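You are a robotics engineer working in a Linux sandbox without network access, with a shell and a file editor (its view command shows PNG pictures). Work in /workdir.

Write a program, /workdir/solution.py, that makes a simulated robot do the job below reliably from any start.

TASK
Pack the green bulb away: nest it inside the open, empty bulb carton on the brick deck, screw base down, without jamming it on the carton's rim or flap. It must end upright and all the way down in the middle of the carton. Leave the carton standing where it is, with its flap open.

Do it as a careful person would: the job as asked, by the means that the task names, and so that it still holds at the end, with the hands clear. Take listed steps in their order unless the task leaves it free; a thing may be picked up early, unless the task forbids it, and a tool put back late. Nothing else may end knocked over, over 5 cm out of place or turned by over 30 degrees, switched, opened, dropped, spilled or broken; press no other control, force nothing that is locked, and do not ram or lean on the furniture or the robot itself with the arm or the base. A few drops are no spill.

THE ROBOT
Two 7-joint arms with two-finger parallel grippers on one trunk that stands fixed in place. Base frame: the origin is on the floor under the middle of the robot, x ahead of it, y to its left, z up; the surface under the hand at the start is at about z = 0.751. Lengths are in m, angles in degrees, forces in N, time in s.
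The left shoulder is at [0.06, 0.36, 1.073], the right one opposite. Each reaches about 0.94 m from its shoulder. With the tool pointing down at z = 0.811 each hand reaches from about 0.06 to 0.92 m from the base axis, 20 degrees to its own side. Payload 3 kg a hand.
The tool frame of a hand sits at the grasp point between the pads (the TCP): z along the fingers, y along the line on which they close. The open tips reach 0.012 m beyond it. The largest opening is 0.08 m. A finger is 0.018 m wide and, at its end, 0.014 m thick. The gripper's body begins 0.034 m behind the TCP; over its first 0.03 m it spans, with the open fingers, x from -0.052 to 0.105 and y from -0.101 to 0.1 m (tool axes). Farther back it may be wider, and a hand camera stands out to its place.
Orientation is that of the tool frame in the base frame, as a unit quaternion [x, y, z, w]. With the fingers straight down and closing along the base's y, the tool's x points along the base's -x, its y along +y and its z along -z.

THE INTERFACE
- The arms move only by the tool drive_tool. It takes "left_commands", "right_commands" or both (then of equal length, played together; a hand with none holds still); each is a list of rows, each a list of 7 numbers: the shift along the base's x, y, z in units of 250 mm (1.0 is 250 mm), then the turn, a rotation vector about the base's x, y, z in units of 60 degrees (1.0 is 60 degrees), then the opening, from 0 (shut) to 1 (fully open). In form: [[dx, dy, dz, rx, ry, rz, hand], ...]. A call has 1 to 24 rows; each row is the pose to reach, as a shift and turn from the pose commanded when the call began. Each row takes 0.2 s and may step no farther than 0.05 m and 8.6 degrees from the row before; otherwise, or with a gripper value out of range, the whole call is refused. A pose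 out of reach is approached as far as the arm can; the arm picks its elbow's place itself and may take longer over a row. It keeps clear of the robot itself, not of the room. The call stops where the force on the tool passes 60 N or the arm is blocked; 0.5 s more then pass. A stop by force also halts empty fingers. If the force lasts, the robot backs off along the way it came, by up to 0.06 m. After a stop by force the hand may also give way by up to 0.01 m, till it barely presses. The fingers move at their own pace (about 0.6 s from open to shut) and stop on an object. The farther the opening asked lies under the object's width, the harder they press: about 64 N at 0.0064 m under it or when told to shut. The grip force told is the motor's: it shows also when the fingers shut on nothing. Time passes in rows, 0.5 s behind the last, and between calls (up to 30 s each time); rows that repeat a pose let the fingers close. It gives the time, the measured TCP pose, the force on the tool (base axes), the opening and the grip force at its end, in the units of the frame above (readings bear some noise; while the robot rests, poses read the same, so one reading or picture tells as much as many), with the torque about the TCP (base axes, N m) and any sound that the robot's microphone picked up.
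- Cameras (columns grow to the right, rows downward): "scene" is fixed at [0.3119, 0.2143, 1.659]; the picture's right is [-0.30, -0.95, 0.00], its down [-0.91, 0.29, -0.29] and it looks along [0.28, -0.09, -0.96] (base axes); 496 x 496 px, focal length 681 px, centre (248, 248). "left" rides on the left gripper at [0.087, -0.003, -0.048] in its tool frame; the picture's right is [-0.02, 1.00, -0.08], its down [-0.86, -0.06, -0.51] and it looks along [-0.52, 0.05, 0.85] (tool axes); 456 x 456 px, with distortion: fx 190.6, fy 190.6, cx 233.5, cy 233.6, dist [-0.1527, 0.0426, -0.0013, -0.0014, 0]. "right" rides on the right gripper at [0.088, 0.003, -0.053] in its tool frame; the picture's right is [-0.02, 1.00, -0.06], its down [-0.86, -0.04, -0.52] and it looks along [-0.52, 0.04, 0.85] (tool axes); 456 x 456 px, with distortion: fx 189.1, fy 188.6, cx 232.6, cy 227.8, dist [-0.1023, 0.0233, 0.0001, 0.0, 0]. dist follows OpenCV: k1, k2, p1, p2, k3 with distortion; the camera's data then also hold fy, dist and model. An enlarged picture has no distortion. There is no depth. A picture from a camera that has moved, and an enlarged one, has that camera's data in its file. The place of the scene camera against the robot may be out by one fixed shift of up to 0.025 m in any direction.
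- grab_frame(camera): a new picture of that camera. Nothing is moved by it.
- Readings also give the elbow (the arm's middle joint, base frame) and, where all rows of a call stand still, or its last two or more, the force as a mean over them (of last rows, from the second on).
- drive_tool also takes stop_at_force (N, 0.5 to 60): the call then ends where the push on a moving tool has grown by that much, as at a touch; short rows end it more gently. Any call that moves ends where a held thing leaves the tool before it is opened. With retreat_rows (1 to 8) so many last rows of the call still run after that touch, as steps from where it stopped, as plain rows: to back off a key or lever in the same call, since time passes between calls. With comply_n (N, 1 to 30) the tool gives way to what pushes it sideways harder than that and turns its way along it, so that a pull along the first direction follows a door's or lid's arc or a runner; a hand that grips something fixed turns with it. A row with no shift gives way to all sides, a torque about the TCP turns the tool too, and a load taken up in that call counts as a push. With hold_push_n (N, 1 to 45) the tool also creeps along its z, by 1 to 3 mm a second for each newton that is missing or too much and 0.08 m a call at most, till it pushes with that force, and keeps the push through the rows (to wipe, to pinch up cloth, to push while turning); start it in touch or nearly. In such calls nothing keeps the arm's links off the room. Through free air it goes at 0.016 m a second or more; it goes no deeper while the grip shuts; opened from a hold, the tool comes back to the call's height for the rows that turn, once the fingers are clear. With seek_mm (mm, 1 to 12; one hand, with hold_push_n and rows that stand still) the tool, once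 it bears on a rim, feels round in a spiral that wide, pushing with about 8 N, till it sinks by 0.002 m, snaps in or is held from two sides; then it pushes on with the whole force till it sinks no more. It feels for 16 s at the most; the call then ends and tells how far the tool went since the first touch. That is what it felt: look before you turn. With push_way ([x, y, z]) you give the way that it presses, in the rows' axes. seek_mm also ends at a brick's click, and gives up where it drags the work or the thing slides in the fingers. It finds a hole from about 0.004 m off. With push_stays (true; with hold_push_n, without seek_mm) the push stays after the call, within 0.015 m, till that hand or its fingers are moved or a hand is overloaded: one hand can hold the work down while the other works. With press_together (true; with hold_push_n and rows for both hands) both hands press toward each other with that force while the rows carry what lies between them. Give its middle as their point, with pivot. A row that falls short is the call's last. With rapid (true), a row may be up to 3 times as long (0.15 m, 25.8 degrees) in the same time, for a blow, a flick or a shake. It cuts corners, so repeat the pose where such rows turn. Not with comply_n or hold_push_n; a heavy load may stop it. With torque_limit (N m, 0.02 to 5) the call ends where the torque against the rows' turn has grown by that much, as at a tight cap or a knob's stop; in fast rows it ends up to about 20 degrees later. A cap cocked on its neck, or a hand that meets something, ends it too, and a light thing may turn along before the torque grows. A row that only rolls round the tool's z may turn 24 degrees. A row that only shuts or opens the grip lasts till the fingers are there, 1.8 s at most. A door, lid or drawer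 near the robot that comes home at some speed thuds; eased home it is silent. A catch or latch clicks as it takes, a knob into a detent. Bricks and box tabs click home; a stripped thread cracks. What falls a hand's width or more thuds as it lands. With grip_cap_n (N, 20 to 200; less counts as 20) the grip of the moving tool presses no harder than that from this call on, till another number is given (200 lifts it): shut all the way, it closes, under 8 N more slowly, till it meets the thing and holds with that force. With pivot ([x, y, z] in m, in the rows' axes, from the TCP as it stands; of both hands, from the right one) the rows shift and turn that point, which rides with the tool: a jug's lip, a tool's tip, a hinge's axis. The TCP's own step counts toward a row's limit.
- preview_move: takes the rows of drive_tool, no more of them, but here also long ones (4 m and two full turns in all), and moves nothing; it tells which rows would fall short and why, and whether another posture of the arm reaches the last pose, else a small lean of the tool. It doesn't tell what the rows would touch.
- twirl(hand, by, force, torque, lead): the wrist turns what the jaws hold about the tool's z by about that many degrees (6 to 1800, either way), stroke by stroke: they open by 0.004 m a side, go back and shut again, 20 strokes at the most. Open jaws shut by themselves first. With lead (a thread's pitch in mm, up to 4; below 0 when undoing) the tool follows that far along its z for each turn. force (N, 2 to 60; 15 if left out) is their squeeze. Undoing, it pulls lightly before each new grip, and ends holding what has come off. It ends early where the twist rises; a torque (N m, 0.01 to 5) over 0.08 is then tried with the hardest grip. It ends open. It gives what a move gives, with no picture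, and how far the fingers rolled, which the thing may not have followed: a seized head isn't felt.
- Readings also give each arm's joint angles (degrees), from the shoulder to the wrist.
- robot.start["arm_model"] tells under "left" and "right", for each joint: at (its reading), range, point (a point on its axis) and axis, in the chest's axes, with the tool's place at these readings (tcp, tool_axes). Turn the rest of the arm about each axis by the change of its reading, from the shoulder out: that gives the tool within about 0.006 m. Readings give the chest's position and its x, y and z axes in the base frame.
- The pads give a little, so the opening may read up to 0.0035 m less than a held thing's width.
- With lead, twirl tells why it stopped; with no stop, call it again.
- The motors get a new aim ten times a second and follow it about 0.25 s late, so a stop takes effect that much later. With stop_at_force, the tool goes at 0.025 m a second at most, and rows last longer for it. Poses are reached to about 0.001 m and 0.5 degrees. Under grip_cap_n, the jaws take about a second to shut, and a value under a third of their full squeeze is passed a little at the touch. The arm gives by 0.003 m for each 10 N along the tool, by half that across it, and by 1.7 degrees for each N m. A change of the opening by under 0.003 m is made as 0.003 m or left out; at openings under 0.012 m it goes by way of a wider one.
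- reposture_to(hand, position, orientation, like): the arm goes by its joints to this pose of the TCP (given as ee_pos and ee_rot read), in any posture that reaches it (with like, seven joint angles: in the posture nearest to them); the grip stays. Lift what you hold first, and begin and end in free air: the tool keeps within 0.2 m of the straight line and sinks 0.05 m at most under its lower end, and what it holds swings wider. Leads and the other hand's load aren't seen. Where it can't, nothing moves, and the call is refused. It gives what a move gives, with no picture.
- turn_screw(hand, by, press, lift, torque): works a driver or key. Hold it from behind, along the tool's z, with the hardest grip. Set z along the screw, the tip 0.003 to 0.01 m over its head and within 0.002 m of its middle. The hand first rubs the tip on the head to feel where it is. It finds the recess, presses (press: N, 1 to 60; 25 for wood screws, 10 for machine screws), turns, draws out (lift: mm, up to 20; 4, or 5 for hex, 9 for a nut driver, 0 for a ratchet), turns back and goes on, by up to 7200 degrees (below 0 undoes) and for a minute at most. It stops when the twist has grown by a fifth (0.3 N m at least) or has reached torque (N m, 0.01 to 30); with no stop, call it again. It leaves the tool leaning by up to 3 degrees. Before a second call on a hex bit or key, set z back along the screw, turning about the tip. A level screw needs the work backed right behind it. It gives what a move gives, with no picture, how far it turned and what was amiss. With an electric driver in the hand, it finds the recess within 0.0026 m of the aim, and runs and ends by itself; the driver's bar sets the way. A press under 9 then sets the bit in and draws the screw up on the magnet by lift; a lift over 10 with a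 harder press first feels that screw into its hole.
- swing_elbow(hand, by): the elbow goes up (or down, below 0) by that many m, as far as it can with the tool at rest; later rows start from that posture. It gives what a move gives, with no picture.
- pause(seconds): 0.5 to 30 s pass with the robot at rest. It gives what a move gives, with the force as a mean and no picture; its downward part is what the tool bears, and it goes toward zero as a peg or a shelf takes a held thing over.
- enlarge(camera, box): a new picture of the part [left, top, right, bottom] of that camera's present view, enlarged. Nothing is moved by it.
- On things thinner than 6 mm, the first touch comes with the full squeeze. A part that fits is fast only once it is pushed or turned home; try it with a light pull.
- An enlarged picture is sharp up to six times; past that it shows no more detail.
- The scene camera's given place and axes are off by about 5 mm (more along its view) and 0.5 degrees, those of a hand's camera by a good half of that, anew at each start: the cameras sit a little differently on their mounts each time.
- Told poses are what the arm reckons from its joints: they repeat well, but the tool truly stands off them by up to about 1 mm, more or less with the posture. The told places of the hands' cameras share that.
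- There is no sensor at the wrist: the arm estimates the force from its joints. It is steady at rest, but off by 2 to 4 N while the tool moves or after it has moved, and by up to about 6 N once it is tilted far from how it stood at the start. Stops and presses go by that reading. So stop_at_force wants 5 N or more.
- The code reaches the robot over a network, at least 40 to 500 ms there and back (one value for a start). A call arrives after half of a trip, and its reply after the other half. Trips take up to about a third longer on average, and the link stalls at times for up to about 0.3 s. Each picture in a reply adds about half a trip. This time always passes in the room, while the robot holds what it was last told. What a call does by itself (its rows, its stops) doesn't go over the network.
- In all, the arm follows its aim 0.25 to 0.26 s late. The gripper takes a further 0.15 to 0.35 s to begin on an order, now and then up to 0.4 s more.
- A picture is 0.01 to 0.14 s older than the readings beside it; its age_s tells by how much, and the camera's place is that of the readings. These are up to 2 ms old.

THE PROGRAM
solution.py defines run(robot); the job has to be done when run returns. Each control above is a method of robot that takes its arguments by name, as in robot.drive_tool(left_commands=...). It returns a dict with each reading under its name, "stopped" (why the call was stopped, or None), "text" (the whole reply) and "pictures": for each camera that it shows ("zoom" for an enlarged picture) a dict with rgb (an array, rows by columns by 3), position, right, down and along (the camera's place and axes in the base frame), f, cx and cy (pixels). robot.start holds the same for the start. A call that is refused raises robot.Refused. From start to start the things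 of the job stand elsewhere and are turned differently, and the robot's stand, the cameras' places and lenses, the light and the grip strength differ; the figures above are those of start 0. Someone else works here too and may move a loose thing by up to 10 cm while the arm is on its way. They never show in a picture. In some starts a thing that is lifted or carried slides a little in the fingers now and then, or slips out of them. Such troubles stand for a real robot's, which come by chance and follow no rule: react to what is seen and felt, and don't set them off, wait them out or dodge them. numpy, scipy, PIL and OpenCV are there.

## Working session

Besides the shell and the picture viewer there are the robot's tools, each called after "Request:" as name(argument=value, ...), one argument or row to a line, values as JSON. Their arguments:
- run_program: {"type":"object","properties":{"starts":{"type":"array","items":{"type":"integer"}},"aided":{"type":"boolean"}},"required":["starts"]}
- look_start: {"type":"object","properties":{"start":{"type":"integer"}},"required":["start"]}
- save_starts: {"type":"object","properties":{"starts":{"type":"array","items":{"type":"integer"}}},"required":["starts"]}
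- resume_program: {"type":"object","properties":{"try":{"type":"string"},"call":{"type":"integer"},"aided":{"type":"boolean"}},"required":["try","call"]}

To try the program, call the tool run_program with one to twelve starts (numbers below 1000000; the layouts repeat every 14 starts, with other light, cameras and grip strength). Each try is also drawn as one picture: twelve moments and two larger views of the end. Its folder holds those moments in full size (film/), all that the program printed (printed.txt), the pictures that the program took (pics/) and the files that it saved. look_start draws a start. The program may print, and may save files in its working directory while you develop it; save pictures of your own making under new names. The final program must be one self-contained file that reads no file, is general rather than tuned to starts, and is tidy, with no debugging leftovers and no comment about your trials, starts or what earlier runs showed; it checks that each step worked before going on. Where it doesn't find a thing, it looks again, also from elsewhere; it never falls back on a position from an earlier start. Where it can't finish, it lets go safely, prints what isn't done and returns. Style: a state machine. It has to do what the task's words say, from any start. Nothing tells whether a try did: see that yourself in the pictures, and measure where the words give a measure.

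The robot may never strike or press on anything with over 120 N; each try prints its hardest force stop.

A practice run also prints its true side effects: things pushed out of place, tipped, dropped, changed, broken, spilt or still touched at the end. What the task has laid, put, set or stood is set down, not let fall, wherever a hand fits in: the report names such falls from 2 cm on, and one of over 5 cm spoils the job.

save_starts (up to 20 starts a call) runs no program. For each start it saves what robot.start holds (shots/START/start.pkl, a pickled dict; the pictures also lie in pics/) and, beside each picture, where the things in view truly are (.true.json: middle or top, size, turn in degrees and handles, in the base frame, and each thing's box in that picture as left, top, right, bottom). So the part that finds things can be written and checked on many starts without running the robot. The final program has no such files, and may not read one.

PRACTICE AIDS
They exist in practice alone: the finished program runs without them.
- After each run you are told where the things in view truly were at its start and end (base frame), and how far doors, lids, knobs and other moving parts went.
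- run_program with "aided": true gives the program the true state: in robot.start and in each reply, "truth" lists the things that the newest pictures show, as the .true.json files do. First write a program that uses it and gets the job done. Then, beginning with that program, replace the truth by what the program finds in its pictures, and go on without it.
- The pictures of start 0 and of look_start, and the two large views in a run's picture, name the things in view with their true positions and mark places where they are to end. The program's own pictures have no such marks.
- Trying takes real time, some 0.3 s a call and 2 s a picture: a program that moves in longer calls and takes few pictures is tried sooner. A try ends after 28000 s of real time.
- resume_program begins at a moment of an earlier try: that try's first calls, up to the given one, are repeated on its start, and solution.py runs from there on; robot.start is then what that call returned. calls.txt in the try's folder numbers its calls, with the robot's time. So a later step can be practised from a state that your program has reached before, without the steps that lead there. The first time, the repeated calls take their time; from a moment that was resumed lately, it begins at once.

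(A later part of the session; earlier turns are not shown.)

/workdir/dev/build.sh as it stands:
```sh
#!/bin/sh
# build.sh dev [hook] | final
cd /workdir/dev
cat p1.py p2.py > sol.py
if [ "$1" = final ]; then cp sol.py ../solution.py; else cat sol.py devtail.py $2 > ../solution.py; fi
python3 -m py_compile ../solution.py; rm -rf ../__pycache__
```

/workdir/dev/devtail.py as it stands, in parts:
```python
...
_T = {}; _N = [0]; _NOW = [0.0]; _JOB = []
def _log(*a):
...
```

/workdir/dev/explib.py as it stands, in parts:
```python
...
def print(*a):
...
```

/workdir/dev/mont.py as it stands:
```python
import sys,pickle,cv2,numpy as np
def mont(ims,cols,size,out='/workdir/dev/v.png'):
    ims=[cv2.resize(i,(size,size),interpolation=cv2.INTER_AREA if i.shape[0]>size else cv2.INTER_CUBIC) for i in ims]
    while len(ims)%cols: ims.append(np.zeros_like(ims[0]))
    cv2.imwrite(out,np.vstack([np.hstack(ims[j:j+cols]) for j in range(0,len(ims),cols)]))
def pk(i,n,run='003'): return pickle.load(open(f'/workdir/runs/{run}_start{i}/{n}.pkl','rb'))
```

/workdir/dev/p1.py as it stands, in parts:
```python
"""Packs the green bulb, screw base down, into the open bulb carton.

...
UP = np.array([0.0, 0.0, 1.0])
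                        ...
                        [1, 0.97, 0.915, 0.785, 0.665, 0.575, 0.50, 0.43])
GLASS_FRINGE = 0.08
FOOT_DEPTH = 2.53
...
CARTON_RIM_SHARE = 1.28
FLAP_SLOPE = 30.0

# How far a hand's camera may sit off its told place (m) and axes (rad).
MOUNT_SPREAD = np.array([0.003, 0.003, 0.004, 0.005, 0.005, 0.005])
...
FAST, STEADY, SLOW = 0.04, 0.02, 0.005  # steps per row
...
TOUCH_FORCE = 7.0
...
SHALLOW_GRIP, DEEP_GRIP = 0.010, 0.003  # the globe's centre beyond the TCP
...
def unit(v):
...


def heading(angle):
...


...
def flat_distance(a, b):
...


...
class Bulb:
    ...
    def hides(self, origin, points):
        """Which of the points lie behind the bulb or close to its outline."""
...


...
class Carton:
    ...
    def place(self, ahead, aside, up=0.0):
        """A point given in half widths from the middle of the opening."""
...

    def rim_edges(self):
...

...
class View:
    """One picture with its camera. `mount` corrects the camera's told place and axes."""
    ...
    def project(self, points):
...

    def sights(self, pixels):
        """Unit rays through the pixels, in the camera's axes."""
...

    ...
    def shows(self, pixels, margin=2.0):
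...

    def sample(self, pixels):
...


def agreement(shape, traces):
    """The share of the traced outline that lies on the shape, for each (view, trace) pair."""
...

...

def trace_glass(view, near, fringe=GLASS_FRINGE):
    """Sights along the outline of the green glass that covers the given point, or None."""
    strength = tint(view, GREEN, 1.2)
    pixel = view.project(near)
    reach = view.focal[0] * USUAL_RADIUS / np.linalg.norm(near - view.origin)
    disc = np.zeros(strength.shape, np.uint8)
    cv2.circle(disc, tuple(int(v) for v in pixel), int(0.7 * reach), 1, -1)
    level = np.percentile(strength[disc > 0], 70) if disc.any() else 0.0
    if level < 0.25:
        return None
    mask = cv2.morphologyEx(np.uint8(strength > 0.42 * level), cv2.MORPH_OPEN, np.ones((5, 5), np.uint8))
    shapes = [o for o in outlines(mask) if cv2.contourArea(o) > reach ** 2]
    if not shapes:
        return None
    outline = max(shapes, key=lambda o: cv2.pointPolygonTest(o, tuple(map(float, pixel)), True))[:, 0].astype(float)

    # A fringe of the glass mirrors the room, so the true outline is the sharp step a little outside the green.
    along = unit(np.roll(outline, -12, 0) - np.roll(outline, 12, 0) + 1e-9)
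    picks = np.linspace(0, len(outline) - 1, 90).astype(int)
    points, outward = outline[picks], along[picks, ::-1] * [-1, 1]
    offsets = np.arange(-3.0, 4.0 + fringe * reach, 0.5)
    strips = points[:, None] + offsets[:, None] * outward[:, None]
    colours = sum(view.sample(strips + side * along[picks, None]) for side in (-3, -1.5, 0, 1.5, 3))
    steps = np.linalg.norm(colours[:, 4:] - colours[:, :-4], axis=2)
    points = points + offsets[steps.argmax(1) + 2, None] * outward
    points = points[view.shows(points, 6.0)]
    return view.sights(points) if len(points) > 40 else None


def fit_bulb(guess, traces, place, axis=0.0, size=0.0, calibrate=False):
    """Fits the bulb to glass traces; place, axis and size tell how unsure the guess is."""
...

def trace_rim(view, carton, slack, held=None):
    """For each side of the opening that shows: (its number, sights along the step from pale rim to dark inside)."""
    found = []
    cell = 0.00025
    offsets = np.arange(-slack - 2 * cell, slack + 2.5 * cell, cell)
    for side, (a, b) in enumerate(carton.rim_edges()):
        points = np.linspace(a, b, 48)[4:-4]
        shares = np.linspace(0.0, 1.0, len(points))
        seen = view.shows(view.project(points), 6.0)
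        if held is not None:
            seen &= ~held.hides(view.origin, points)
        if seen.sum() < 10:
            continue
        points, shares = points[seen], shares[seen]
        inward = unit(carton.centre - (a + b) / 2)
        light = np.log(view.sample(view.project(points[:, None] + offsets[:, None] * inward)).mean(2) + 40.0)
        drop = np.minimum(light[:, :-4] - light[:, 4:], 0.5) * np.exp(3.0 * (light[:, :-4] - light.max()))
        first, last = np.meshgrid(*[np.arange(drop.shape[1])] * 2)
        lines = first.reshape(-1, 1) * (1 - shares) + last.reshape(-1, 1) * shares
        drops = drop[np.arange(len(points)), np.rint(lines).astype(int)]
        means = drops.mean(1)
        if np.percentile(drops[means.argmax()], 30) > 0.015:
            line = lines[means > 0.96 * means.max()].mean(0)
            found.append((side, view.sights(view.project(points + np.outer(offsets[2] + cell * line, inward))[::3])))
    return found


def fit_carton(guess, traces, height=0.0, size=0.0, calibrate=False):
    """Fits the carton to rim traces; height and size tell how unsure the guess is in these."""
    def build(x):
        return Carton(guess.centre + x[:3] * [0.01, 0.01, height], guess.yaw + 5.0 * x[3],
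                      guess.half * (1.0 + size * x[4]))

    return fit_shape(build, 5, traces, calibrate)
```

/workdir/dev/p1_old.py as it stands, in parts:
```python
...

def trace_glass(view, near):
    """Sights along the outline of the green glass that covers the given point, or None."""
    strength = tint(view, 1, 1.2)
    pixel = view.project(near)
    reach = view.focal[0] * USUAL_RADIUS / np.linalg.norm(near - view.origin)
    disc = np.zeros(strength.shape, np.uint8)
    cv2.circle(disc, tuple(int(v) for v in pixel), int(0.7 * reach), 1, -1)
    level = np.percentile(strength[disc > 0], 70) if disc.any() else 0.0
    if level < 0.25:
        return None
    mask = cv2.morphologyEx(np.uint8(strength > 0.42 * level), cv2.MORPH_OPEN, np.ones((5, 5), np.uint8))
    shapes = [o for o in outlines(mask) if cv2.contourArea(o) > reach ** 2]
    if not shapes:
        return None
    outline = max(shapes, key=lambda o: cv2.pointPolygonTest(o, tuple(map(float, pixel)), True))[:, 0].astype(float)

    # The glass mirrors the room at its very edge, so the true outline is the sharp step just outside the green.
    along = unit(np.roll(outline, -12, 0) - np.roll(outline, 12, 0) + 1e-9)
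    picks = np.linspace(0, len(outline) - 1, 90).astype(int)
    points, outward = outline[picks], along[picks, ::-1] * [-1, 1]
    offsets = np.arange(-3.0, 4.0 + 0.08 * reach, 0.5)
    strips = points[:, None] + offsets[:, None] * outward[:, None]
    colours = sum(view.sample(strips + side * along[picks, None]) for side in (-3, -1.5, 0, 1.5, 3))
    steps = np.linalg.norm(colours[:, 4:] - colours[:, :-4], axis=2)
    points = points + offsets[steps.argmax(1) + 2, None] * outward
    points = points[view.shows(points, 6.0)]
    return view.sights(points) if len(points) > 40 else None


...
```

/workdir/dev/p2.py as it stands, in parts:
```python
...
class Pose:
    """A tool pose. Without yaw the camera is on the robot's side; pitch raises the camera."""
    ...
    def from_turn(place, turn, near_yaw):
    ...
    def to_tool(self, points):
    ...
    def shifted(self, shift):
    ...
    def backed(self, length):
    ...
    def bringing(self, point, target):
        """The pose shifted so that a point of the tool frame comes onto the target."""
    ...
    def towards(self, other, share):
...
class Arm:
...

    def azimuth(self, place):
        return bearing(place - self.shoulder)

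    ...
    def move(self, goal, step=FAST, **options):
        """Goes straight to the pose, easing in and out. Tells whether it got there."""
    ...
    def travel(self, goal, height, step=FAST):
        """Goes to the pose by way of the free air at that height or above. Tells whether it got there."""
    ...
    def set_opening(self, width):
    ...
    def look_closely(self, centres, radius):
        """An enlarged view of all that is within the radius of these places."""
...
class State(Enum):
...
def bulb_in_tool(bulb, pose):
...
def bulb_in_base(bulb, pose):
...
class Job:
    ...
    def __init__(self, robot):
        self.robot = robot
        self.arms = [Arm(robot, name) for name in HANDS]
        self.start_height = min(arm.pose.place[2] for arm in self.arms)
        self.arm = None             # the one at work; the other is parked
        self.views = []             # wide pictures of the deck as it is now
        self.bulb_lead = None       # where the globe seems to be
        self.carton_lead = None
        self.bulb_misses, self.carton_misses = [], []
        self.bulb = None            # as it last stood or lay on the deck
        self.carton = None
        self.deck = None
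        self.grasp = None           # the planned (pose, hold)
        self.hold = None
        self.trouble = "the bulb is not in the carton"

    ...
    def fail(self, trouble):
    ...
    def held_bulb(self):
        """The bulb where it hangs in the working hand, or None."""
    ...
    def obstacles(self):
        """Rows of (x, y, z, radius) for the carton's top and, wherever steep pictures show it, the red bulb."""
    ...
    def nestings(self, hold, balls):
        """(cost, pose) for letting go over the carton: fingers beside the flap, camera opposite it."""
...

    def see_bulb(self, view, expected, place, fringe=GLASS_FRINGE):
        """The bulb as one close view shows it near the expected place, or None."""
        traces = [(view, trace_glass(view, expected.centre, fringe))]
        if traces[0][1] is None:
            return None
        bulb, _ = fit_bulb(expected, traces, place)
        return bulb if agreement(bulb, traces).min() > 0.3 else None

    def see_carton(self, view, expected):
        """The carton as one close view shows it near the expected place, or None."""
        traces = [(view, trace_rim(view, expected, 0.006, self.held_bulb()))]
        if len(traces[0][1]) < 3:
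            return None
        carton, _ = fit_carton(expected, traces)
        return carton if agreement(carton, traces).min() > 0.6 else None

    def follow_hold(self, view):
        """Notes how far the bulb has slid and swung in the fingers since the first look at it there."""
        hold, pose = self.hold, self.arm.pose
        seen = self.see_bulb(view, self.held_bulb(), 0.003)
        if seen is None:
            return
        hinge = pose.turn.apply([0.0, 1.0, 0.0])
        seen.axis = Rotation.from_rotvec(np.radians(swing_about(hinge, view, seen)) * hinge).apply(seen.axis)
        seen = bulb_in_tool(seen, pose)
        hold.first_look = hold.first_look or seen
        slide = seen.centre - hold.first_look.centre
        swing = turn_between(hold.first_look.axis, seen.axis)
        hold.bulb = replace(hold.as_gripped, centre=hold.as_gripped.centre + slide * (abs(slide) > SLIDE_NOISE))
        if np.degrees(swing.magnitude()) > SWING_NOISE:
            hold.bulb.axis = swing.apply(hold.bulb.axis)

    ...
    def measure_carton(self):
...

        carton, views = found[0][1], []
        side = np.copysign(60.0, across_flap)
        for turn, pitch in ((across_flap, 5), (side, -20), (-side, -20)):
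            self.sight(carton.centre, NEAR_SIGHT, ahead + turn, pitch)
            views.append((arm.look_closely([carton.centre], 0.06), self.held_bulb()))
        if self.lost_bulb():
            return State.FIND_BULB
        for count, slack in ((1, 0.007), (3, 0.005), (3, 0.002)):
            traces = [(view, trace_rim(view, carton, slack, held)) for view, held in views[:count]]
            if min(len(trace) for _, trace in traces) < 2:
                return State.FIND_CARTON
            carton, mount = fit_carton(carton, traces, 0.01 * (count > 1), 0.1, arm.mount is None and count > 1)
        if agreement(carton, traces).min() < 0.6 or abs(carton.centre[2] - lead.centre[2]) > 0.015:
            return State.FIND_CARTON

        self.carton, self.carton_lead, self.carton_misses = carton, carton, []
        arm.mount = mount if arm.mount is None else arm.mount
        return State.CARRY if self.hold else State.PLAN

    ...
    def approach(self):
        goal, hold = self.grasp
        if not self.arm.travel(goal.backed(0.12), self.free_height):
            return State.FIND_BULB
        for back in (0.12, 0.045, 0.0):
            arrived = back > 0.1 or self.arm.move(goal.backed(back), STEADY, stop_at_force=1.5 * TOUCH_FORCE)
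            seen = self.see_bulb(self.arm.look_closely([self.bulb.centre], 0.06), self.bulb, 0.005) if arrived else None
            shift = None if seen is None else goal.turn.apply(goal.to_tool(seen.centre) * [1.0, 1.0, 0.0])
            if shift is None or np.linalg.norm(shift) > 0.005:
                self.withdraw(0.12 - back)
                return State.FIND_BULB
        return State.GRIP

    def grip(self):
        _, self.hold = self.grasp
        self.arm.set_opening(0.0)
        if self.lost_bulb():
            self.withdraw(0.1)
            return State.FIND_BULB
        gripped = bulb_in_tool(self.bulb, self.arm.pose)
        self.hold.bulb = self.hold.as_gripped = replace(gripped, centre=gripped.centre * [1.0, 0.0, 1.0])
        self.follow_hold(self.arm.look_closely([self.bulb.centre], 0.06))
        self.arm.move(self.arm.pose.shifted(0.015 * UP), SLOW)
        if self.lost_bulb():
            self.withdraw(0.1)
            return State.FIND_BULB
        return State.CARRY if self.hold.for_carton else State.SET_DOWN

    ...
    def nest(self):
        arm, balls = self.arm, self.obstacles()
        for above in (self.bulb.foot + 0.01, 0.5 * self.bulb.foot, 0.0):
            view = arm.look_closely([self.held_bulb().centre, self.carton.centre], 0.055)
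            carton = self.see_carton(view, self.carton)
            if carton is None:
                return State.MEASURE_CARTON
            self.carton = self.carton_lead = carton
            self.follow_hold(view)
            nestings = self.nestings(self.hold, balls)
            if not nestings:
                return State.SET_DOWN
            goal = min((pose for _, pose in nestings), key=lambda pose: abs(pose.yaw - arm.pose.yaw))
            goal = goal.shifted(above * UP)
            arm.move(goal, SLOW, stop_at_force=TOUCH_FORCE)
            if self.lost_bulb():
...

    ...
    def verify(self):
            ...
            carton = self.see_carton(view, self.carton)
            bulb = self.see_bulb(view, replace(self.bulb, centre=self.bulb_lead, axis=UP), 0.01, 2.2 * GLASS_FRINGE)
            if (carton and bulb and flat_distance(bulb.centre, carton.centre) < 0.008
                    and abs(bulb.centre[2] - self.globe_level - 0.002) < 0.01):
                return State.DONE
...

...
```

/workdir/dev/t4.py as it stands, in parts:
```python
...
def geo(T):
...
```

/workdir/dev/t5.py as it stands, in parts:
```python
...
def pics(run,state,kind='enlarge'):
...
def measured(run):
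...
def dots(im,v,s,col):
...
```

```bash
cd /workdir; grep -A70 'STATE measure_carton' runs/007_start35/log.txt | cut -c1-250; grep 'Bulb(' runs/007_start35/log.txt | cut -c1-280
```

```text
  17.8 STATE measure_carton
  23.4    #15 right 12 [0.4195, -0.5508, 0.9905] [ 0. -0.  0.] [1.0, 0.5, -2.2] 0.08  
  27.3    #16 left 16 [0.8147, 0.1899, 0.912] [55.  5.  0.] [-0.6, -0.3, -1.4] 0.08  
  27.3    #17 grab_frame {'camera': 'left'}
  27.3       cartons [(0.38, [0.79, 0.142], 140.0), (0.14, [0.79, 0.142], 320.0), (0.12, [0.79, 0.142], 50.0)]
  28.9    #18 left 3 [0.807, 0.1868, 0.9119] [55.  4. -4.] [0.0, -0.7, -0.5] 0.08  
  28.9    #19 enlarge {'camera': 'left', 'box': [147, 62, 284, 200]}
  31.0    #20 left 6 [0.7723, 0.1243, 0.9171] [ 44. -20.  -0.] [0.5, -2.0, 1.2] 0.08  
  31.0    #21 enlarge {'camera': 'left', 'box': [150, 61, 288, 199]}
  36.0    #22 left 20 [0.7835, 0.1667, 0.9161] [-76. -20.   0.] [-0.8, 0.2, -2.3] 0.08  
  36.0    #23 enlarge {'camera': 'left', 'box': [148, 64, 285, 201]}
  36.0       fit Carton d [1.  0.1 0. ] q [1.] [4]
  36.0       fit Carton d [ 0.3 -1.8 -0.1] q [1. 1. 1.] [4, 4, 3]
  36.0       fit Carton d [ 0. -0.  0.] q [1. 1. 1.] [4, 4, 3]
  36.0   -> PLAN cpu 0.3 (Carton(centre=array([0.7913, 0.1402, 0.745 ]), yaw=np.float64(142.38441997987965), half=np.float64(0.029239856981431347)), array([-0.0008, -0.0004, -0.0017,  0.0011, -0.0005,  0.0002]))
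  36.0 STATE plan
  36.0    #24 preview every row is in reach
  36.0   -> APPROACH cpu 0.1 ('left', Pose(place=array([ 0.5617, -0.2464,  0.7218]), yaw=np.float64(-195.00000000000003), pitch=10, roll=0.0), True, 'gap', np.float64(0.039902024893289104), [[0.598, -0.4, 0.712, 0.028], [0.6, -0.401, 0.712, 0.028]])
  36.0 STATE approach
  41.4    #25 left 20 [0.5423, -0.2412, 0.841] [165.  10.  -0.] [0.0, 0.0, -2.3] 0.08  
  41.4    #26 enlarge {'camera': 'left', 'box': [144, 114, 290, 260]}
  41.4       fit Bulb d [-3.9  1.8 -3.8] q [1.] tilt 0.0
  45.5    #27 left 6 [0.554, -0.244, 0.7657] [165.  10.   0.] [0.1, -0.1, -0.1] 0.08  
  45.5    #28 enlarge {'camera': 'left', 'box': [111, 142, 321, 352]}
  45.5       fit Bulb d [-3.6  1.9 -2.6] q [0.97] tilt 0.0
  48.3    #29 left 5 [0.5615, -0.2466, 0.7211] [165.  10.   0.] [-0.1, -1.2, -0.5] 0.08  
  48.3    #30 enlarge {'camera': 'left', 'box': [75, 173, 353, 450]}
  48.3       fit Bulb d [-4.1  1.5 -2.8] q [0.78] tilt 0.0
  48.3   -> GRIP cpu 0.1 
  48.3 STATE grip
  51.0    #31 left 4 [0.5618, -0.2465, 0.7215] [165.  10.   0.] [0.1, -1.3, -0.4] 0.0534  
  51.0    #32 enlarge {'camera': 'left', 'box': [76, 173, 353, 450]}
  51.0       fit Bulb d [-3.5  2.4 -2.8] q [0.67] tilt 0.0
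  51.0       swing 2.0
  53.2    #33 left 6 [0.5618, -0.2464, 0.7367] [165.  10.   0.] [-0.2, -1.6, -2.0] 0.0534  
  53.2   -> CARRY cpu 0.0 
  53.2 STATE carry
  55.9    #34 left 10 [0.5617, -0.2465, 0.8771] [165.  10.   0.] [-0.2, -2.0, -1.4] 0.0534  
  61.0    #35 left 22 [0.7598, 0.0906, 0.8779] [158.  10.  -0.] [0.3, -1.3, -1.3] 0.0534  
  62.8    #36 left 5 [0.7906, 0.1405, 0.8771] [158.  10.   0.] [0.0, -0.4, 0.1] 0.0534  
  62.8   -> NEST cpu 0.0 
  62.8 STATE nest
  62.8    #37 enlarge {'camera': 'left', 'box': [69, 146, 360, 438]}
  62.8       fit Carton d [-5.7  0.9  0. ] q [1.] [3]
  62.8       fit Bulb d [-4.2  3.  -4.1] q [0.69] tilt 0.1
  62.8       swing 2.0
  66.0    #38 left 11 [0.7838, 0.1414, 0.8361] [157.  10.   0.] [0.4, -0.2, 0.9] 0.0534  
  66.0    #39 enlarge {'camera': 'left', 'box': [72, 153, 357, 438]}
  66.0       fit Carton d [-0.1  0.1  0. ] q [1.] [3]
  66.0       fit Bulb d [-3.3  3.3 -2.9] q [0.77] tilt 0.0
  66.0       swing 2.0
  69.2    #40 left 11 [0.7837, 0.1418, 0.7927] [157.  10.  -0.] [-0.4, -0.8, -0.4] 0.0534  
  69.2    #41 enlarge {'camera': 'left', 'box': [79, 166, 350, 438]}
  69.2       fit Carton d [ 0.2 -0.3  0. ] q [1.] [3]
  69.2       fit Bulb d [-2.8  3.2 -2.8] q [0.66] tilt 0.1
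  69.2       swing 1.0
  72.0    #42 left 9 [0.784, 0.142, 0.7609] [158.  10.   0.] [0.0, -0.3, -1.9] 0.0534  
  72.0   -> RELEASE cpu 0.2 
  72.0 STATE release
  73.8    #43 left 4 [0.7839, 0.142, 0.7608] [158.  10.   0.] [0.0, -0.3, -1.5] 0.0603  
  75.7    #44 left 6 [0.7838, 0.1423, 0.8209] [158.  10.   0.] [0.2, 0.3, -1.8] 0.0603  
  77.4    #45 left 4 [0.7838, 0.1424, 0.821] [158.  10.   0.] [0.0, 0.3, -1.8] 0.08  
  77.4   -> VERIFY cpu 0.0 
  77.4 STATE verify
  78.7    #46 left 3 [0.7838, 0.1421, 0.8262] [158.  10.   0.] [0.0, 0.8, -0.7] 0.08  
  80.4    #47 left 5 [0.7243, 0.1594, 0.9057] [163.  10.  -0.] [1.6, -1.0, -1.1] 0.08  
  80.4    #48 enlarge {'camera': 'left', 'box': [149, 62, 287, 200]}
  80.4       fit Carton d [-0.9  0.3  0. ] q [1.] [4]
  80.4       fit Bulb d [-2.3  1.7  0.9] q [0.99] tilt 0.0
  80.4   -> DONE cpu 0.0 
  17.8   -> FIND_CARTON cpu 0.3 (Bulb(centre=array([ 0.5634, -0.2469,  0.7119]), axis=array([0., 0., 1.]), radius=np.float64(0.0280947052754677), stretch=np.float64(0.9230039565063923)), array([ 0.0025,  0.0009,  0.0037, -0.0024, -0.0021, -0.0011]))
```

```bash
cd /workdir/dev; cat > t10.py <<'EOF'
from t5 import *
run='007_start35'; b,c=measured(run); ims=[]
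ct=Carton(np.array([0.787,0.139,0.745]),143,c.half)
for v,T,pose in pics(run,'measure_carton'):
    im=np.uint8(v.rgb[:,:,::-1]).copy()
    for _,r in trace_rim(v,c,0.005): dots(im,v,r,(0,0,255))
    tr=[(v,trace_rim(v,ct,0.009))]; k,_=fit_carton(ct,tr,0,0.1); print(pose.angles,(k.centre-ct.centre)*1e3,k.half,agreement(k,tr),len(tr[0][1]))
    for _,r in tr[0][1]: dots(im,v,r[::2],(255,128,0))
    ims.append(im)
mont(ims,3,456)
EOF
python3 t10.py
```

```text
[54.852  3.953 -3.634] [3.939 3.093 0.   ] 0.029016812077799256 [1.] 4
[ 43.711 -20.086  -0.365] [5.206 2.787 0.   ] 0.029260497526593883 [1.] 4
[-76.287 -19.807   0.328] [ 0.91  -6.062  0.   ] 0.02927897879467789 [1.] 4
```

View /workdir/dev/v.png

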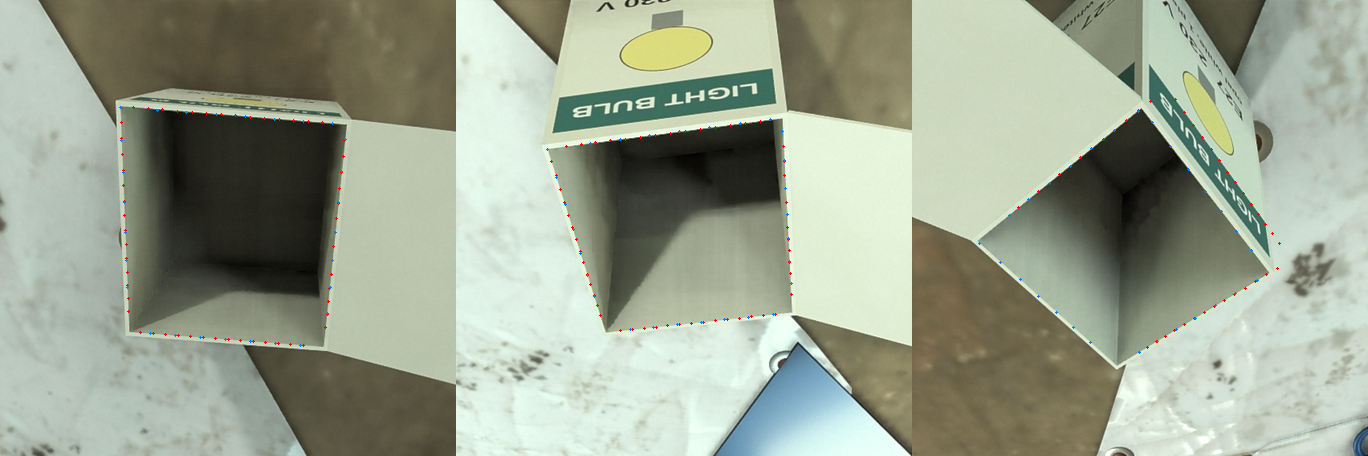

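```bash
cd /workdir/dev; cat > ed.py <<'EOF'
def rep(s,a,b):
    assert s.count(a)==1,(s.count(a),a); return s.replace(a,b)
def between(s,a,b,new):
    i=s.index(a); j=s.index(b,i); return s[:i]+new+s[j:]
EOF
python3 - <<'EOF'
from ed import *
s=open('p1.py').read()
s=between(s,'def trace_rim(','def fit_carton(','''def rim_steps(view, carton, slack, held):
    """For each side of the opening that shows past the held bulb: its number, points along it, shifts
    across it, and how clearly a bright rim gives way to a darker inside at each point and shift."""
    reach = round(slack / RIM_CELL) + 2
    for side, (a, b) in enumerate(carton.rim_edges()):
        points = np.linspace(a, b, 48)[4:-4]
        seen = view.shows(view.project(points), 6.0)
        if held is not None:
            seen &= ~held.hides(view.origin, points)
        if seen.sum() >= 12:
            shifts = np.outer(np.arange(-reach, reach + 1) * RIM_CELL, unit(carton.centre - (a + b) / 2))
            light = np.log(view.sample(view.project(points[seen, None] + shifts)).mean(2) + 40.0)
            steps = np.minimum(light[:, :-4] - light[:, 4:], 0.5) * np.exp(3.0 * (light[:, :-4] - light.max()))
            yield side, points[seen], shifts[2:-2], steps


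def trace_rim(view, carton, held=None):
    """For each side of the opening that shows near the given carton's: (its number, sights along it)."""
    # Opposite sides are first placed together, so that print and shadows are not taken for the rim.
    pairs = {}
    for side, _, shifts, steps in rim_steps(view, carton, 0.016, held):
        support = np.maximum(np.median(cv2.dilate(steps, np.ones((1, 11), np.uint8)), 0), 0.0) + 0.01
        other = pairs[side % 2][0][::-1] if side % 2 in pairs else 1.0
        pairs[side % 2] = support * other * np.exp(-(shifts ** 2).sum(1) / 0.02 ** 2), shifts
    shift = sum(shifts[support > 0.8 * support.max()].mean(0) for support, shifts in pairs.values())

    found = []
    for side, points, shifts, steps in rim_steps(view, replace(carton, centre=carton.centre + shift), 0.003, held):
        shares = np.linalg.norm(points - points[0], axis=1) / np.linalg.norm(points[-1] - points[0])
        first, last = np.meshgrid(*[np.arange(len(shifts))] * 2)
        lines = np.rint(first.reshape(-1, 1) * (1 - shares) + last.reshape(-1, 1) * shares).astype(int)
        along = steps[np.arange(len(points)), lines]
        means = along.mean(1)
        if min(np.percentile(along[means.argmax()], 30), means.max()) > 0.015:
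            edge = points + shifts[lines[means > 0.96 * means.max()]].mean(0)
            found.append((side, view.sights(view.project(edge[::3]))))
    return found


''')
s=rep(s,"FLAP_SLOPE = 30.0\n","FLAP_SLOPE = 30.0\nRIM_CELL = 0.00025\n")
open('p1.py','w').write(s)
s=open('p2.py').read()
s=rep(s,"trace_rim(view, expected, 0.006, self.held_bulb())","trace_rim(view, expected, self.held_bulb())")
s=between(s,"        for count, slack in ((1, 0.007)","        if agreement(carton, traces).min() < 0.6 or",'''        for count in (1, 3):
            traces = [(view, trace_rim(view, carton, held)) for view, held in views[:count]]
            if min(len(trace) for _, trace in traces) < 3:
                return State.FIND_CARTON
            carton, mount = fit_carton(carton, traces, 0.01 * (count > 1), 0.1, arm.mount is None and count > 1)
''')
open('p2.py','w').write(s)
EOF
./build.sh dev
cat > t8.py <<'EOF'
from t5 import *
from mont import pk
import os,time
rng=np.random.default_rng(0)
data=[]
for run in sorted(os.path.basename(p) for p in glob.glob('/workdir/runs/00[67]_*')):
    b,c=measured(run); bt=bulb_in_tool(b,pics(run,'grip')[0][2])
    for st in ('measure_carton','nest','verify'):
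        for n,(v,T,pose) in enumerate(pics(run,st)): data.append((st,v,c,bulb_in_base(bt,pose) if st=='nest' else None,run+' %d'%n))
for i in range(1,13):
    g,c=geo(pk(i,'box0')[1]); V=[View(pk(i,f'bulb{k}')[0]) for k in range(3)]
    b,m=fit_bulb(g,[(v,trace_glass(v,g.centre)) for v in V],0.03,0,0.1,True)
    for n in ('box0','box1','box2','held1','held2','held3','end'):
        p,T,_=pk(i,n); gt,ct=geo(T); data.append(({'b':'measure_carton','h':'nest','e':'verify'}[n[0]],View(p,m),ct,gt if n[0]=='h' else None,f'{i} {n}'))
res={}
for st,v,c,h,name in data:
    tr=[(v,trace_rim(v,c,h))]; k0,_=fit_carton(c,tr,0,0.02); q0=agreement(k0,tr)[0]
    if q0<0.85 or len(tr[0][1])<3: print('base',st,name,q0,len(tr[0][1]))
    for off in (0.003,0.006,0.012,0.02,0.035,0.066):
      for _ in range(2):
        g=replace(k0,centre=k0.centre+off*heading(rng.uniform(0,360)),yaw=k0.yaw+rng.uniform(-2.5,2.5),half=k0.half*rng.uniform(0.98,1.02) if st[0]=='m' else c.half)
        tr=[(v,trace_rim(v,g,h))]
        if len(tr[0][1])<3: r='rej'
        else:
            k,_=fit_carton(g,tr,0,0.02*(st[0]=='m')); r='rej' if agreement(k,tr)[0]<0.6 else 'ok' if flat_distance(k.centre,k0.centre)<0.0015 else 'WRONG'
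            if r=='WRONG' and off<0.01: print(st,name,off,flat_distance(k.centre,k0.centre),agreement(k,tr),[a for a,_ in tr[0][1]])
        res.setdefault((st,off),Counter())[r]+=1
for k in res: print(k,dict(res[k]))
EOF
python3 t8.py
```

```text
base nest 006_start7 2 1.0 2
base nest 007_start30 2 1.0 2
nest 007_start30 2 0.006 0.011521856094861635 [1.] [1, 2, 3]
nest 007_start32 0 0.003 0.0016633042295779265 [1.] [1, 2, 3]
nest 007_start32 0 0.003 0.0017440832265340515 [0.667] [1, 2, 3]
nest 007_start32 0 0.006 0.0017288263573593734 [0.667] [1, 2, 3]
nest 007_start32 0 0.006 0.0017547337722035737 [0.667] [1, 2, 3]
nest 007_start33 1 0.003 0.005151541910566204 [1.] [1, 2, 3]
nest 007_start38 2 0.003 0.005258870477933176 [1.] [1, 2, 3]
nest 007_start38 2 0.003 0.005291575494408508 [1.] [1, 2, 3]
nest 007_start38 2 0.006 0.0052611096861329455 [1.] [1, 2, 3]
nest 007_start38 2 0.006 0.005270756299565264 [1.] [1, 2, 3]
nest 007_start41 0 0.003 0.0019867474012800527 [0.667] [1, 2, 3]
nest 007_start41 0 0.003 0.002254261685143714 [0.667] [1, 2, 3]
nest 007_start41 0 0.006 0.002314125710700282 [0.667] [1, 2, 3]
nest 007_start41 0 0.006 0.00211183023463798 [0.667] [1, 2, 3]
nest 6 held3 0.003 0.0015344819628302828 [0.719] [1, 2, 3]
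nest 6 held3 0.006 0.00629130379568934 [0.714] [1, 2, 3]
nest 8 held3 0.003 0.0015002177184983514 [0.719] [1, 2, 3]
nest 10 held3 0.006 0.007444821868927031 [1.] [1, 2, 3]
nest 10 held3 0.006 0.007478979101885019 [1.] [1, 2, 3]
nest 12 held3 0.006 0.006021561682288104 [0.75] [1, 2, 3]
('measure_carton', 0.003) {'ok': 168}
('measure_carton', 0.006) {'ok': 168}
('measure_carton', 0.012) {'ok': 167, 'rej': 1}
('measure_carton', 0.02) {'WRONG': 56, 'ok': 46, 'rej': 66}
('measure_carton', 0.035) {'rej': 167, 'WRONG': 1}
('measure_carton', 0.066) {'rej': 168}
('nest', 0.003) {'ok': 156, 'rej': 3, 'WRONG': 9}
('nest', 0.006) {'ok': 149, 'rej': 8, 'WRONG': 11}
('nest', 0.012) {'ok': 143, 'WRONG': 17, 'rej': 8}
('nest', 0.02) {'rej': 91, 'ok': 32, 'WRONG': 45}
('nest', 0.035) {'rej': 168}
('nest', 0.066) {'rej': 168}
('verify', 0.003) {'ok': 57, 'rej': 5}
('verify', 0.006) {'ok': 55, 'rej': 7}
('verify', 0.012) {'ok': 56, 'rej': 6}
('verify', 0.02) {'rej': 34, 'ok': 19, 'WRONG': 9}
('verify', 0.035) {'rej': 62}
('verify', 0.066) {'rej': 62}
```

```bash
cd /workdir/dev; cat > t11.py <<'EOF'
from t5 import *
ims=[]
for run,n in (('006_start7',2),('007_start30',2),('007_start32',0),('007_start33',1),('007_start38',2),('007_start41',0)):
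    b,c=measured(run); bt=bulb_in_tool(b,pics(run,'grip')[0][2]); v,T,pose=pics(run,'nest')[n]; h=bulb_in_base(bt,pose)
    im=np.uint8(v.rgb[:,:,::-1]).copy()
    for _,r in trace_rim(v,c,h): dots(im,v,r,(0,0,255))
    u=v.project(c.centre); x,y=np.clip(u-100,0,256).astype(int); ims.append(im[y:y+200,x:x+200])
mont(ims,3,456)
EOF
python3 t11.py
```

```text
(no output)
```

View /workdir/dev/v.png

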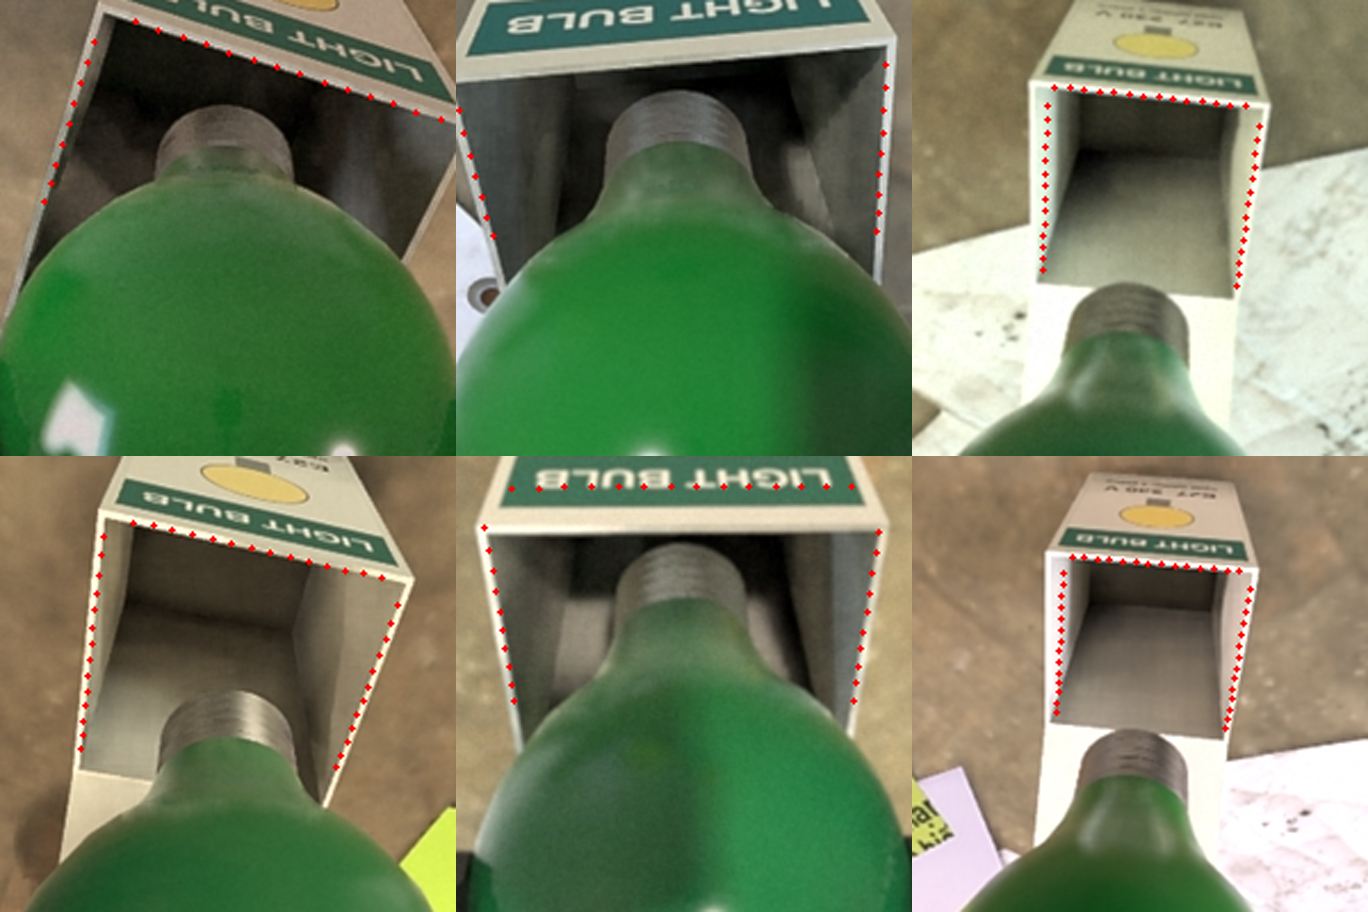

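```bash
cd /workdir/dev; python3 - <<'EOF'
from ed import *
s=open('p1.py').read()
s=rep(s,'''            steps = np.minimum(light[:, :-4] - light[:, 4:], 0.5) * np.exp(3.0 * (light[:, :-4] - light.max()))
''','''            rim, inside = light[:, :-4], np.maximum.accumulate(light[:, :3:-1], axis=1)[:, ::-1]
            steps = np.clip(rim - inside, 0.0, 0.5) * np.exp(3.0 * (rim - light.max()))
''')
s=rep(s,"support = np.maximum(np.median(cv2.dilate(steps, np.ones((1, 11), np.uint8)), 0), 0.0) + 0.01",
"support = np.median(cv2.blur(cv2.dilate(steps, np.ones((1, 9), np.uint8)), (9, 1)), 0) + 0.01")
s=rep(s,"shifts[support > 0.8 * support.max()].mean(0)","shifts[support.argmax()]")
s=rep(s,'''        means = along.mean(1)
        if min(np.percentile(along[means.argmax()], 30), means.max()) > 0.015:
            edge = points + shifts[lines[means > 0.96 * means.max()]].mean(0)''','''        means = np.sqrt(along).mean(1)
        if np.percentile(along[means.argmax()], 30) > 0.015:
            edge = points + shifts[lines[means > 0.98 * means.max()]].mean(0)''')
open('p1.py','w').write(s)
EOF
./build.sh dev; sed -i "s/if r=='WRONG' and off<0.01: print(st,name,off,flat_distance(k.centre,k0.centre),agreement(k,tr),\[a for a,_ in tr\[0\]\[1\]\])/if r!='ok' and off<0.005: print(r,st,name,off,round(flat_distance(k.centre,k0.centre),4),agreement(k,tr),[a for a,_ in tr[0][1]],round(k0.half-c.half,4))/" t8.py; python3 t8.py
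```

```text
base nest 006_start1 2 1.0 2
base nest 006_start7 2 1.0 2
WRONG nest 007_start32 0 0.003 0.0016 [1.] [1, 2, 3] -0.0012
WRONG nest 007_start32 0 0.003 0.0016 [1.] [1, 2, 3] -0.0012
WRONG nest 007_start41 0 0.003 0.0019 [0.667] [1, 2, 3] -0.0014
WRONG nest 007_start41 0 0.003 0.0022 [0.667] [1, 2, 3] -0.0014
base nest 007_start43 2 1.0 2
rej verify 1 end 0.003 0.0007 [0.5] [0, 1, 2, 3] -0.0007
rej verify 6 end 0.003 0.0011 [0.5] [0, 1, 2, 3] -0.0009
rej verify 6 end 0.003 0.0 [0.571] [0, 1, 2, 3] -0.0009
rej verify 8 end 0.003 0.001 [0.5] [0, 1, 2, 3] -0.0009
rej verify 8 end 0.003 0.0002 [0.571] [0, 1, 2, 3] -0.0009
rej verify 12 end 0.003 0.0007 [0.571] [0, 1, 2, 3] -0.0007
('measure_carton', 0.003) {'ok': 168}
('measure_carton', 0.006) {'ok': 168}
('measure_carton', 0.012) {'ok': 168}
('measure_carton', 0.02) {'WRONG': 28, 'ok': 51, 'rej': 89}
('measure_carton', 0.035) {'rej': 166, 'WRONG': 2}
('measure_carton', 0.066) {'rej': 168}
('nest', 0.003) {'ok': 159, 'rej': 5, 'WRONG': 4}
('nest', 0.006) {'ok': 159, 'rej': 5, 'WRONG': 4}
('nest', 0.012) {'ok': 157, 'rej': 7, 'WRONG': 4}
('nest', 0.02) {'rej': 99, 'ok': 47, 'WRONG': 22}
('nest', 0.035) {'rej': 168}
('nest', 0.066) {'rej': 168}
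('verify', 0.003) {'ok': 56, 'rej': 6}
('verify', 0.006) {'ok': 58, 'rej': 4}
('verify', 0.012) {'ok': 56, 'rej': 6}
('verify', 0.02) {'rej': 38, 'ok': 21, 'WRONG': 3}
('verify', 0.035) {'rej': 62}
('verify', 0.066) {'rej': 62}
```

```bash
cd /workdir/dev; cat > t12.py <<'EOF'
from t5 import *
import os
np.set_printoptions(precision=2)
R={}
for run in sorted(os.path.basename(p) for p in glob.glob('/workdir/runs/00[67]_*')):
    if run=='007_start35': continue
    b,c=measured(run); G=pics(run,'grip'); bt=bulb_in_tool(b,G[0][2]); bt.centre[1]=0
    for st,P in (('app',pics(run,'approach')[:2]),('at',pics(run,'approach')[2:]+G),('nest',pics(run,'nest'))):
        for v,T,pose in P:
            e=bulb_in_base(bt,pose) if st=='nest' else b
            for fr in (0.08,0.15,0.22):
                tr=[(v,trace_glass(v,e.centre,fr))]; f,_=fit_bulb(e,tr,0.004); R.setdefault((st,fr),[]).append([*(pose.to_tool(f.centre)-pose.to_tool(e.centre))*1e3,agreement(f,tr)[0]])
for k,r in R.items():
    r=np.array(r); print(k,'mean',r.mean(0),'sd',r.std(0),'min',r.min(0),'max',r.max(0))
EOF
python3 t12.py
```

```text
('app', 0.08) mean [ 0.4  -0.16 -0.13  0.95] sd [0.91 0.62 1.33 0.06] min [-1.75 -1.59 -2.16  0.76] max [2.59 1.35 3.79 1.  ]
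('app', 0.15) mean [ 0.43 -0.16 -0.17  0.95] sd [0.91 0.62 1.32 0.06] min [-1.75 -1.59 -2.16  0.79] max [2.61 1.34 3.79 1.  ]
('app', 0.22) mean [ 0.43 -0.16 -0.18  0.94] sd [0.91 0.62 1.32 0.06] min [-1.75 -1.59 -2.16  0.78] max [2.6  1.34 3.8  1.  ]
('at', 0.08) mean [-0.25 -0.04  1.65  0.65] sd [1.08 0.68 2.13 0.12] min [-2.03 -1.29 -2.11  0.46] max [2.1  1.69 6.49 0.96]
('at', 0.15) mean [ 0.13 -0.07  0.81  0.72] sd [0.94 0.68 1.95 0.11] min [-1.55 -1.39 -2.33  0.56] max [2.67 1.68 4.53 0.98]
('at', 0.22) mean [ 0.33 -0.08  0.37  0.75] sd [0.93 0.68 1.7  0.11] min [-0.99 -1.38 -2.29  0.56] max [2.95 1.71 3.58 0.94]
('nest', 0.08) mean [0.11 0.07 0.74 0.62] sd [0.97 0.62 1.36 0.1 ] min [-1.87 -1.06 -1.53  0.47] max [2.29 1.42 3.39 0.9 ]
('nest', 0.15) mean [ 0.7   0.05 -0.27  0.68] sd [0.94 0.61 1.47 0.1 ] min [-1.27 -1.04 -3.01  0.43] max [2.91 1.37 2.32 0.91]
('nest', 0.22) mean [ 0.95  0.02 -0.65  0.69] sd [0.99 0.64 1.47 0.09] min [-0.95 -1.   -3.34  0.46] max [3.18 1.37 1.87 0.88]
```

```bash
cd /workdir/dev; python3 - <<'EOF'
from ed import *
s=open('p1.py').read()
s=rep(s,"def trace_glass(view, near, fringe=GLASS_FRINGE)","def trace_glass(view, near)")
s=rep(s,"4.0 + fringe * reach","4.0 + GLASS_FRINGE * reach")
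s=rep(s,"GLASS_FRINGE = 0.08","GLASS_FRINGE = 0.16")
open('p1.py','w').write(s)
s=open('p2.py').read()
s=rep(s,", place, fringe=GLASS_FRINGE):",", place):")
s=rep(s,"expected.centre, fringe)","expected.centre)")
s=rep(s,", 0.01, 2.2 * GLASS_FRINGE)",", 0.01)")
s=rep(s,"self.globe_level - 0.002) < 0.01)","self.globe_level - 0.002) < 0.012)")
s=between(s,"        if len(traces[0][1]) < 3:","    def follow_hold",'''        sides = len(traces[0][1])
        if sides < 2:
            return None
        carton, _ = fit_carton(expected, traces, size=0.01)
        convincing = sides > 2 or flat_distance(carton.centre, expected.centre) < 0.002
        return replace(carton, half=expected.half) if convincing and agreement(carton, traces).min() > 0.6 else None

''')
s=rep(s,"if min(len(trace) for _, trace in traces) < 3:","if min(len(trace) for _, trace in traces) < 2 or sum(len(trace) for _, trace in traces) < 3 * count:")
s=rep(s,'''        self.carton, self.carton_lead, self.carton_misses = carton, carton, []
''','''        self.carton_confirmed = bool(self.hold) and flat_distance(carton.centre, self.carton.centre) < 0.003
        self.carton, self.carton_lead, self.carton_misses = carton, carton, []
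''')
s=rep(s,'''        self.deck = None
''','''        self.carton_confirmed = False  # by a second measurement with the bulb in hand
        self.deck = None
''')
s=rep(s,'''            if carton is None:
                return State.MEASURE_CARTON
            self.carton = self.carton_lead = carton
''','''            if carton is None and not self.carton_confirmed:
                return State.MEASURE_CARTON
            self.carton = self.carton_lead = carton or self.carton
''')
s=between(s,"        for back in (0.12, 0.045, 0.0):","    def grip(self)",'''        for back in (0.12, 0.045, 0.0):
            arrived = back > 0.1 or self.arm.move(goal.backed(back), STEADY, stop_at_force=1.5 * TOUCH_FORCE)
            seen = arrived and self.see_bulb(self.arm.look_closely([self.bulb.centre], 0.06), self.bulb, 0.005)
            if not seen or np.linalg.norm(goal.to_tool(seen.centre)[:2]) > 0.005:
                self.arm.move(goal.backed(0.12), STEADY)
                self.arm.mount = None
                return State.FIND_BULB
        return State.GRIP

''')
s=rep(s,"        goal, hold = self.grasp\n","        goal, _ = self.grasp\n")
open('p2.py','w').write(s)
EOF
cat > hooks.py <<'EOF'


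_LAY = [(0.585,0.119),(0.743,-0.281),(0.628,0.079),(0.719,-0.047),(0.58,-0.178),(0.571,-0.112),(0.557,0.126),(0.563,-0.247),(0.685,-0.034),(0.662,0.017),(0.612,-0.02),(0.678,0.1),(0.773,-0.175),(0.666,-0.336)]
def _once(j, name, f, after=False):
    g = getattr(j, name); done = []
    def h():
        if done: return g()
        done.append(1); _log('HOOK', name)
        if after:
            r = g(); f(); return r
        f(); return g()
    setattr(j, name, h)
def _hook(j):
    lay = int(np.argmin(np.linalg.norm(np.array(_LAY) - _T['green bulb']['centre'][:2], axis=1)))
    kind, *arg = _SCEN[lay]; print('scenario', kind, arg)
    if kind == 'bulb':
        def f():
            d = np.array([*arg, 0.0]); j.bulb = replace(j.bulb, centre=j.bulb.centre + d); j.bulb_lead = j.bulb.centre
        _once(j, 'plan', f)
    if kind == 'carton':
        def f():
            j.carton = j.carton_lead = replace(j.carton, centre=j.carton.centre + [*arg, 0.0])
        _once(j, 'carry', f)
    if kind == 'drop':
        def f():
            a = j.arm; p = a.pose; g = j.nestings(j.hold, j.obstacles())[0][1]; h = p.place[2] - 0.015 + arg[1]
            q = p.towards(g, arg[0]); q = q.shifted((h - q.place[2]) * UP)
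            a.travel(q, h); a.set_opening(a.width + 0.006); a.move(a.pose.shifted(0.04 * UP)); a.set_opening(0.0)
        _once(j, 'carry', f)
    if kind == 'topple':
        def f():
            a = j.arm; p = a.pose; c = j.held_bulb().centre
            q = Pose.from_turn(c, Rotation.from_rotvec(np.radians(18) * heading(arg[0] + 90)) * p.turn, p.yaw).bringing(j.hold.bulb.centre, c)
            a.move(q); a.move(q.shifted(-0.014 * UP), SLOW); a.set_opening(a.width + 0.008); a.move(a.pose.shifted(0.08 * UP)); a.set_opening(0.0)
        _once(j, 'carry', f)
    if kind == 'swing':
        def f():
            a = j.arm; g = j.grasp[0]; a.move(g, SLOW); a.set_opening(a.width + 0.008)
            a.move(replace(g, pitch=g.pitch + arg[0]).bringing([arg[1], 0, SHALLOW_GRIP + arg[2]], j.bulb.centre), SLOW); a.set_opening(0.0); a.move(a.pose.shifted(0.015 * UP), SLOW)
        _once(j, 'carry', f)
    if kind == 'relay':
        dw = j.direct_ways; home = []
        def direct(arms, bulb, balls):
            home.append(j.bulb.centre)
            return [] if flat_distance(bulb.centre, home[0]) < arg[0] else dw(arms, bulb, balls)
        j.direct_ways = direct
    if kind == 'giveup':
        j.nest = lambda: j.fail('test')
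EOF
cp hooks.py h.py; echo "_SCEN = {0:('bulb',0.05,-0.05), 2:('carton',-0.06,0.05), 4:('drop',0.5,0.15), 6:('swing',10,0.005,0.003), 7:('relay',0.2), 12:('topple',150)}" >> h.py; ./build.sh dev h.py
```

```text
(no output)
```

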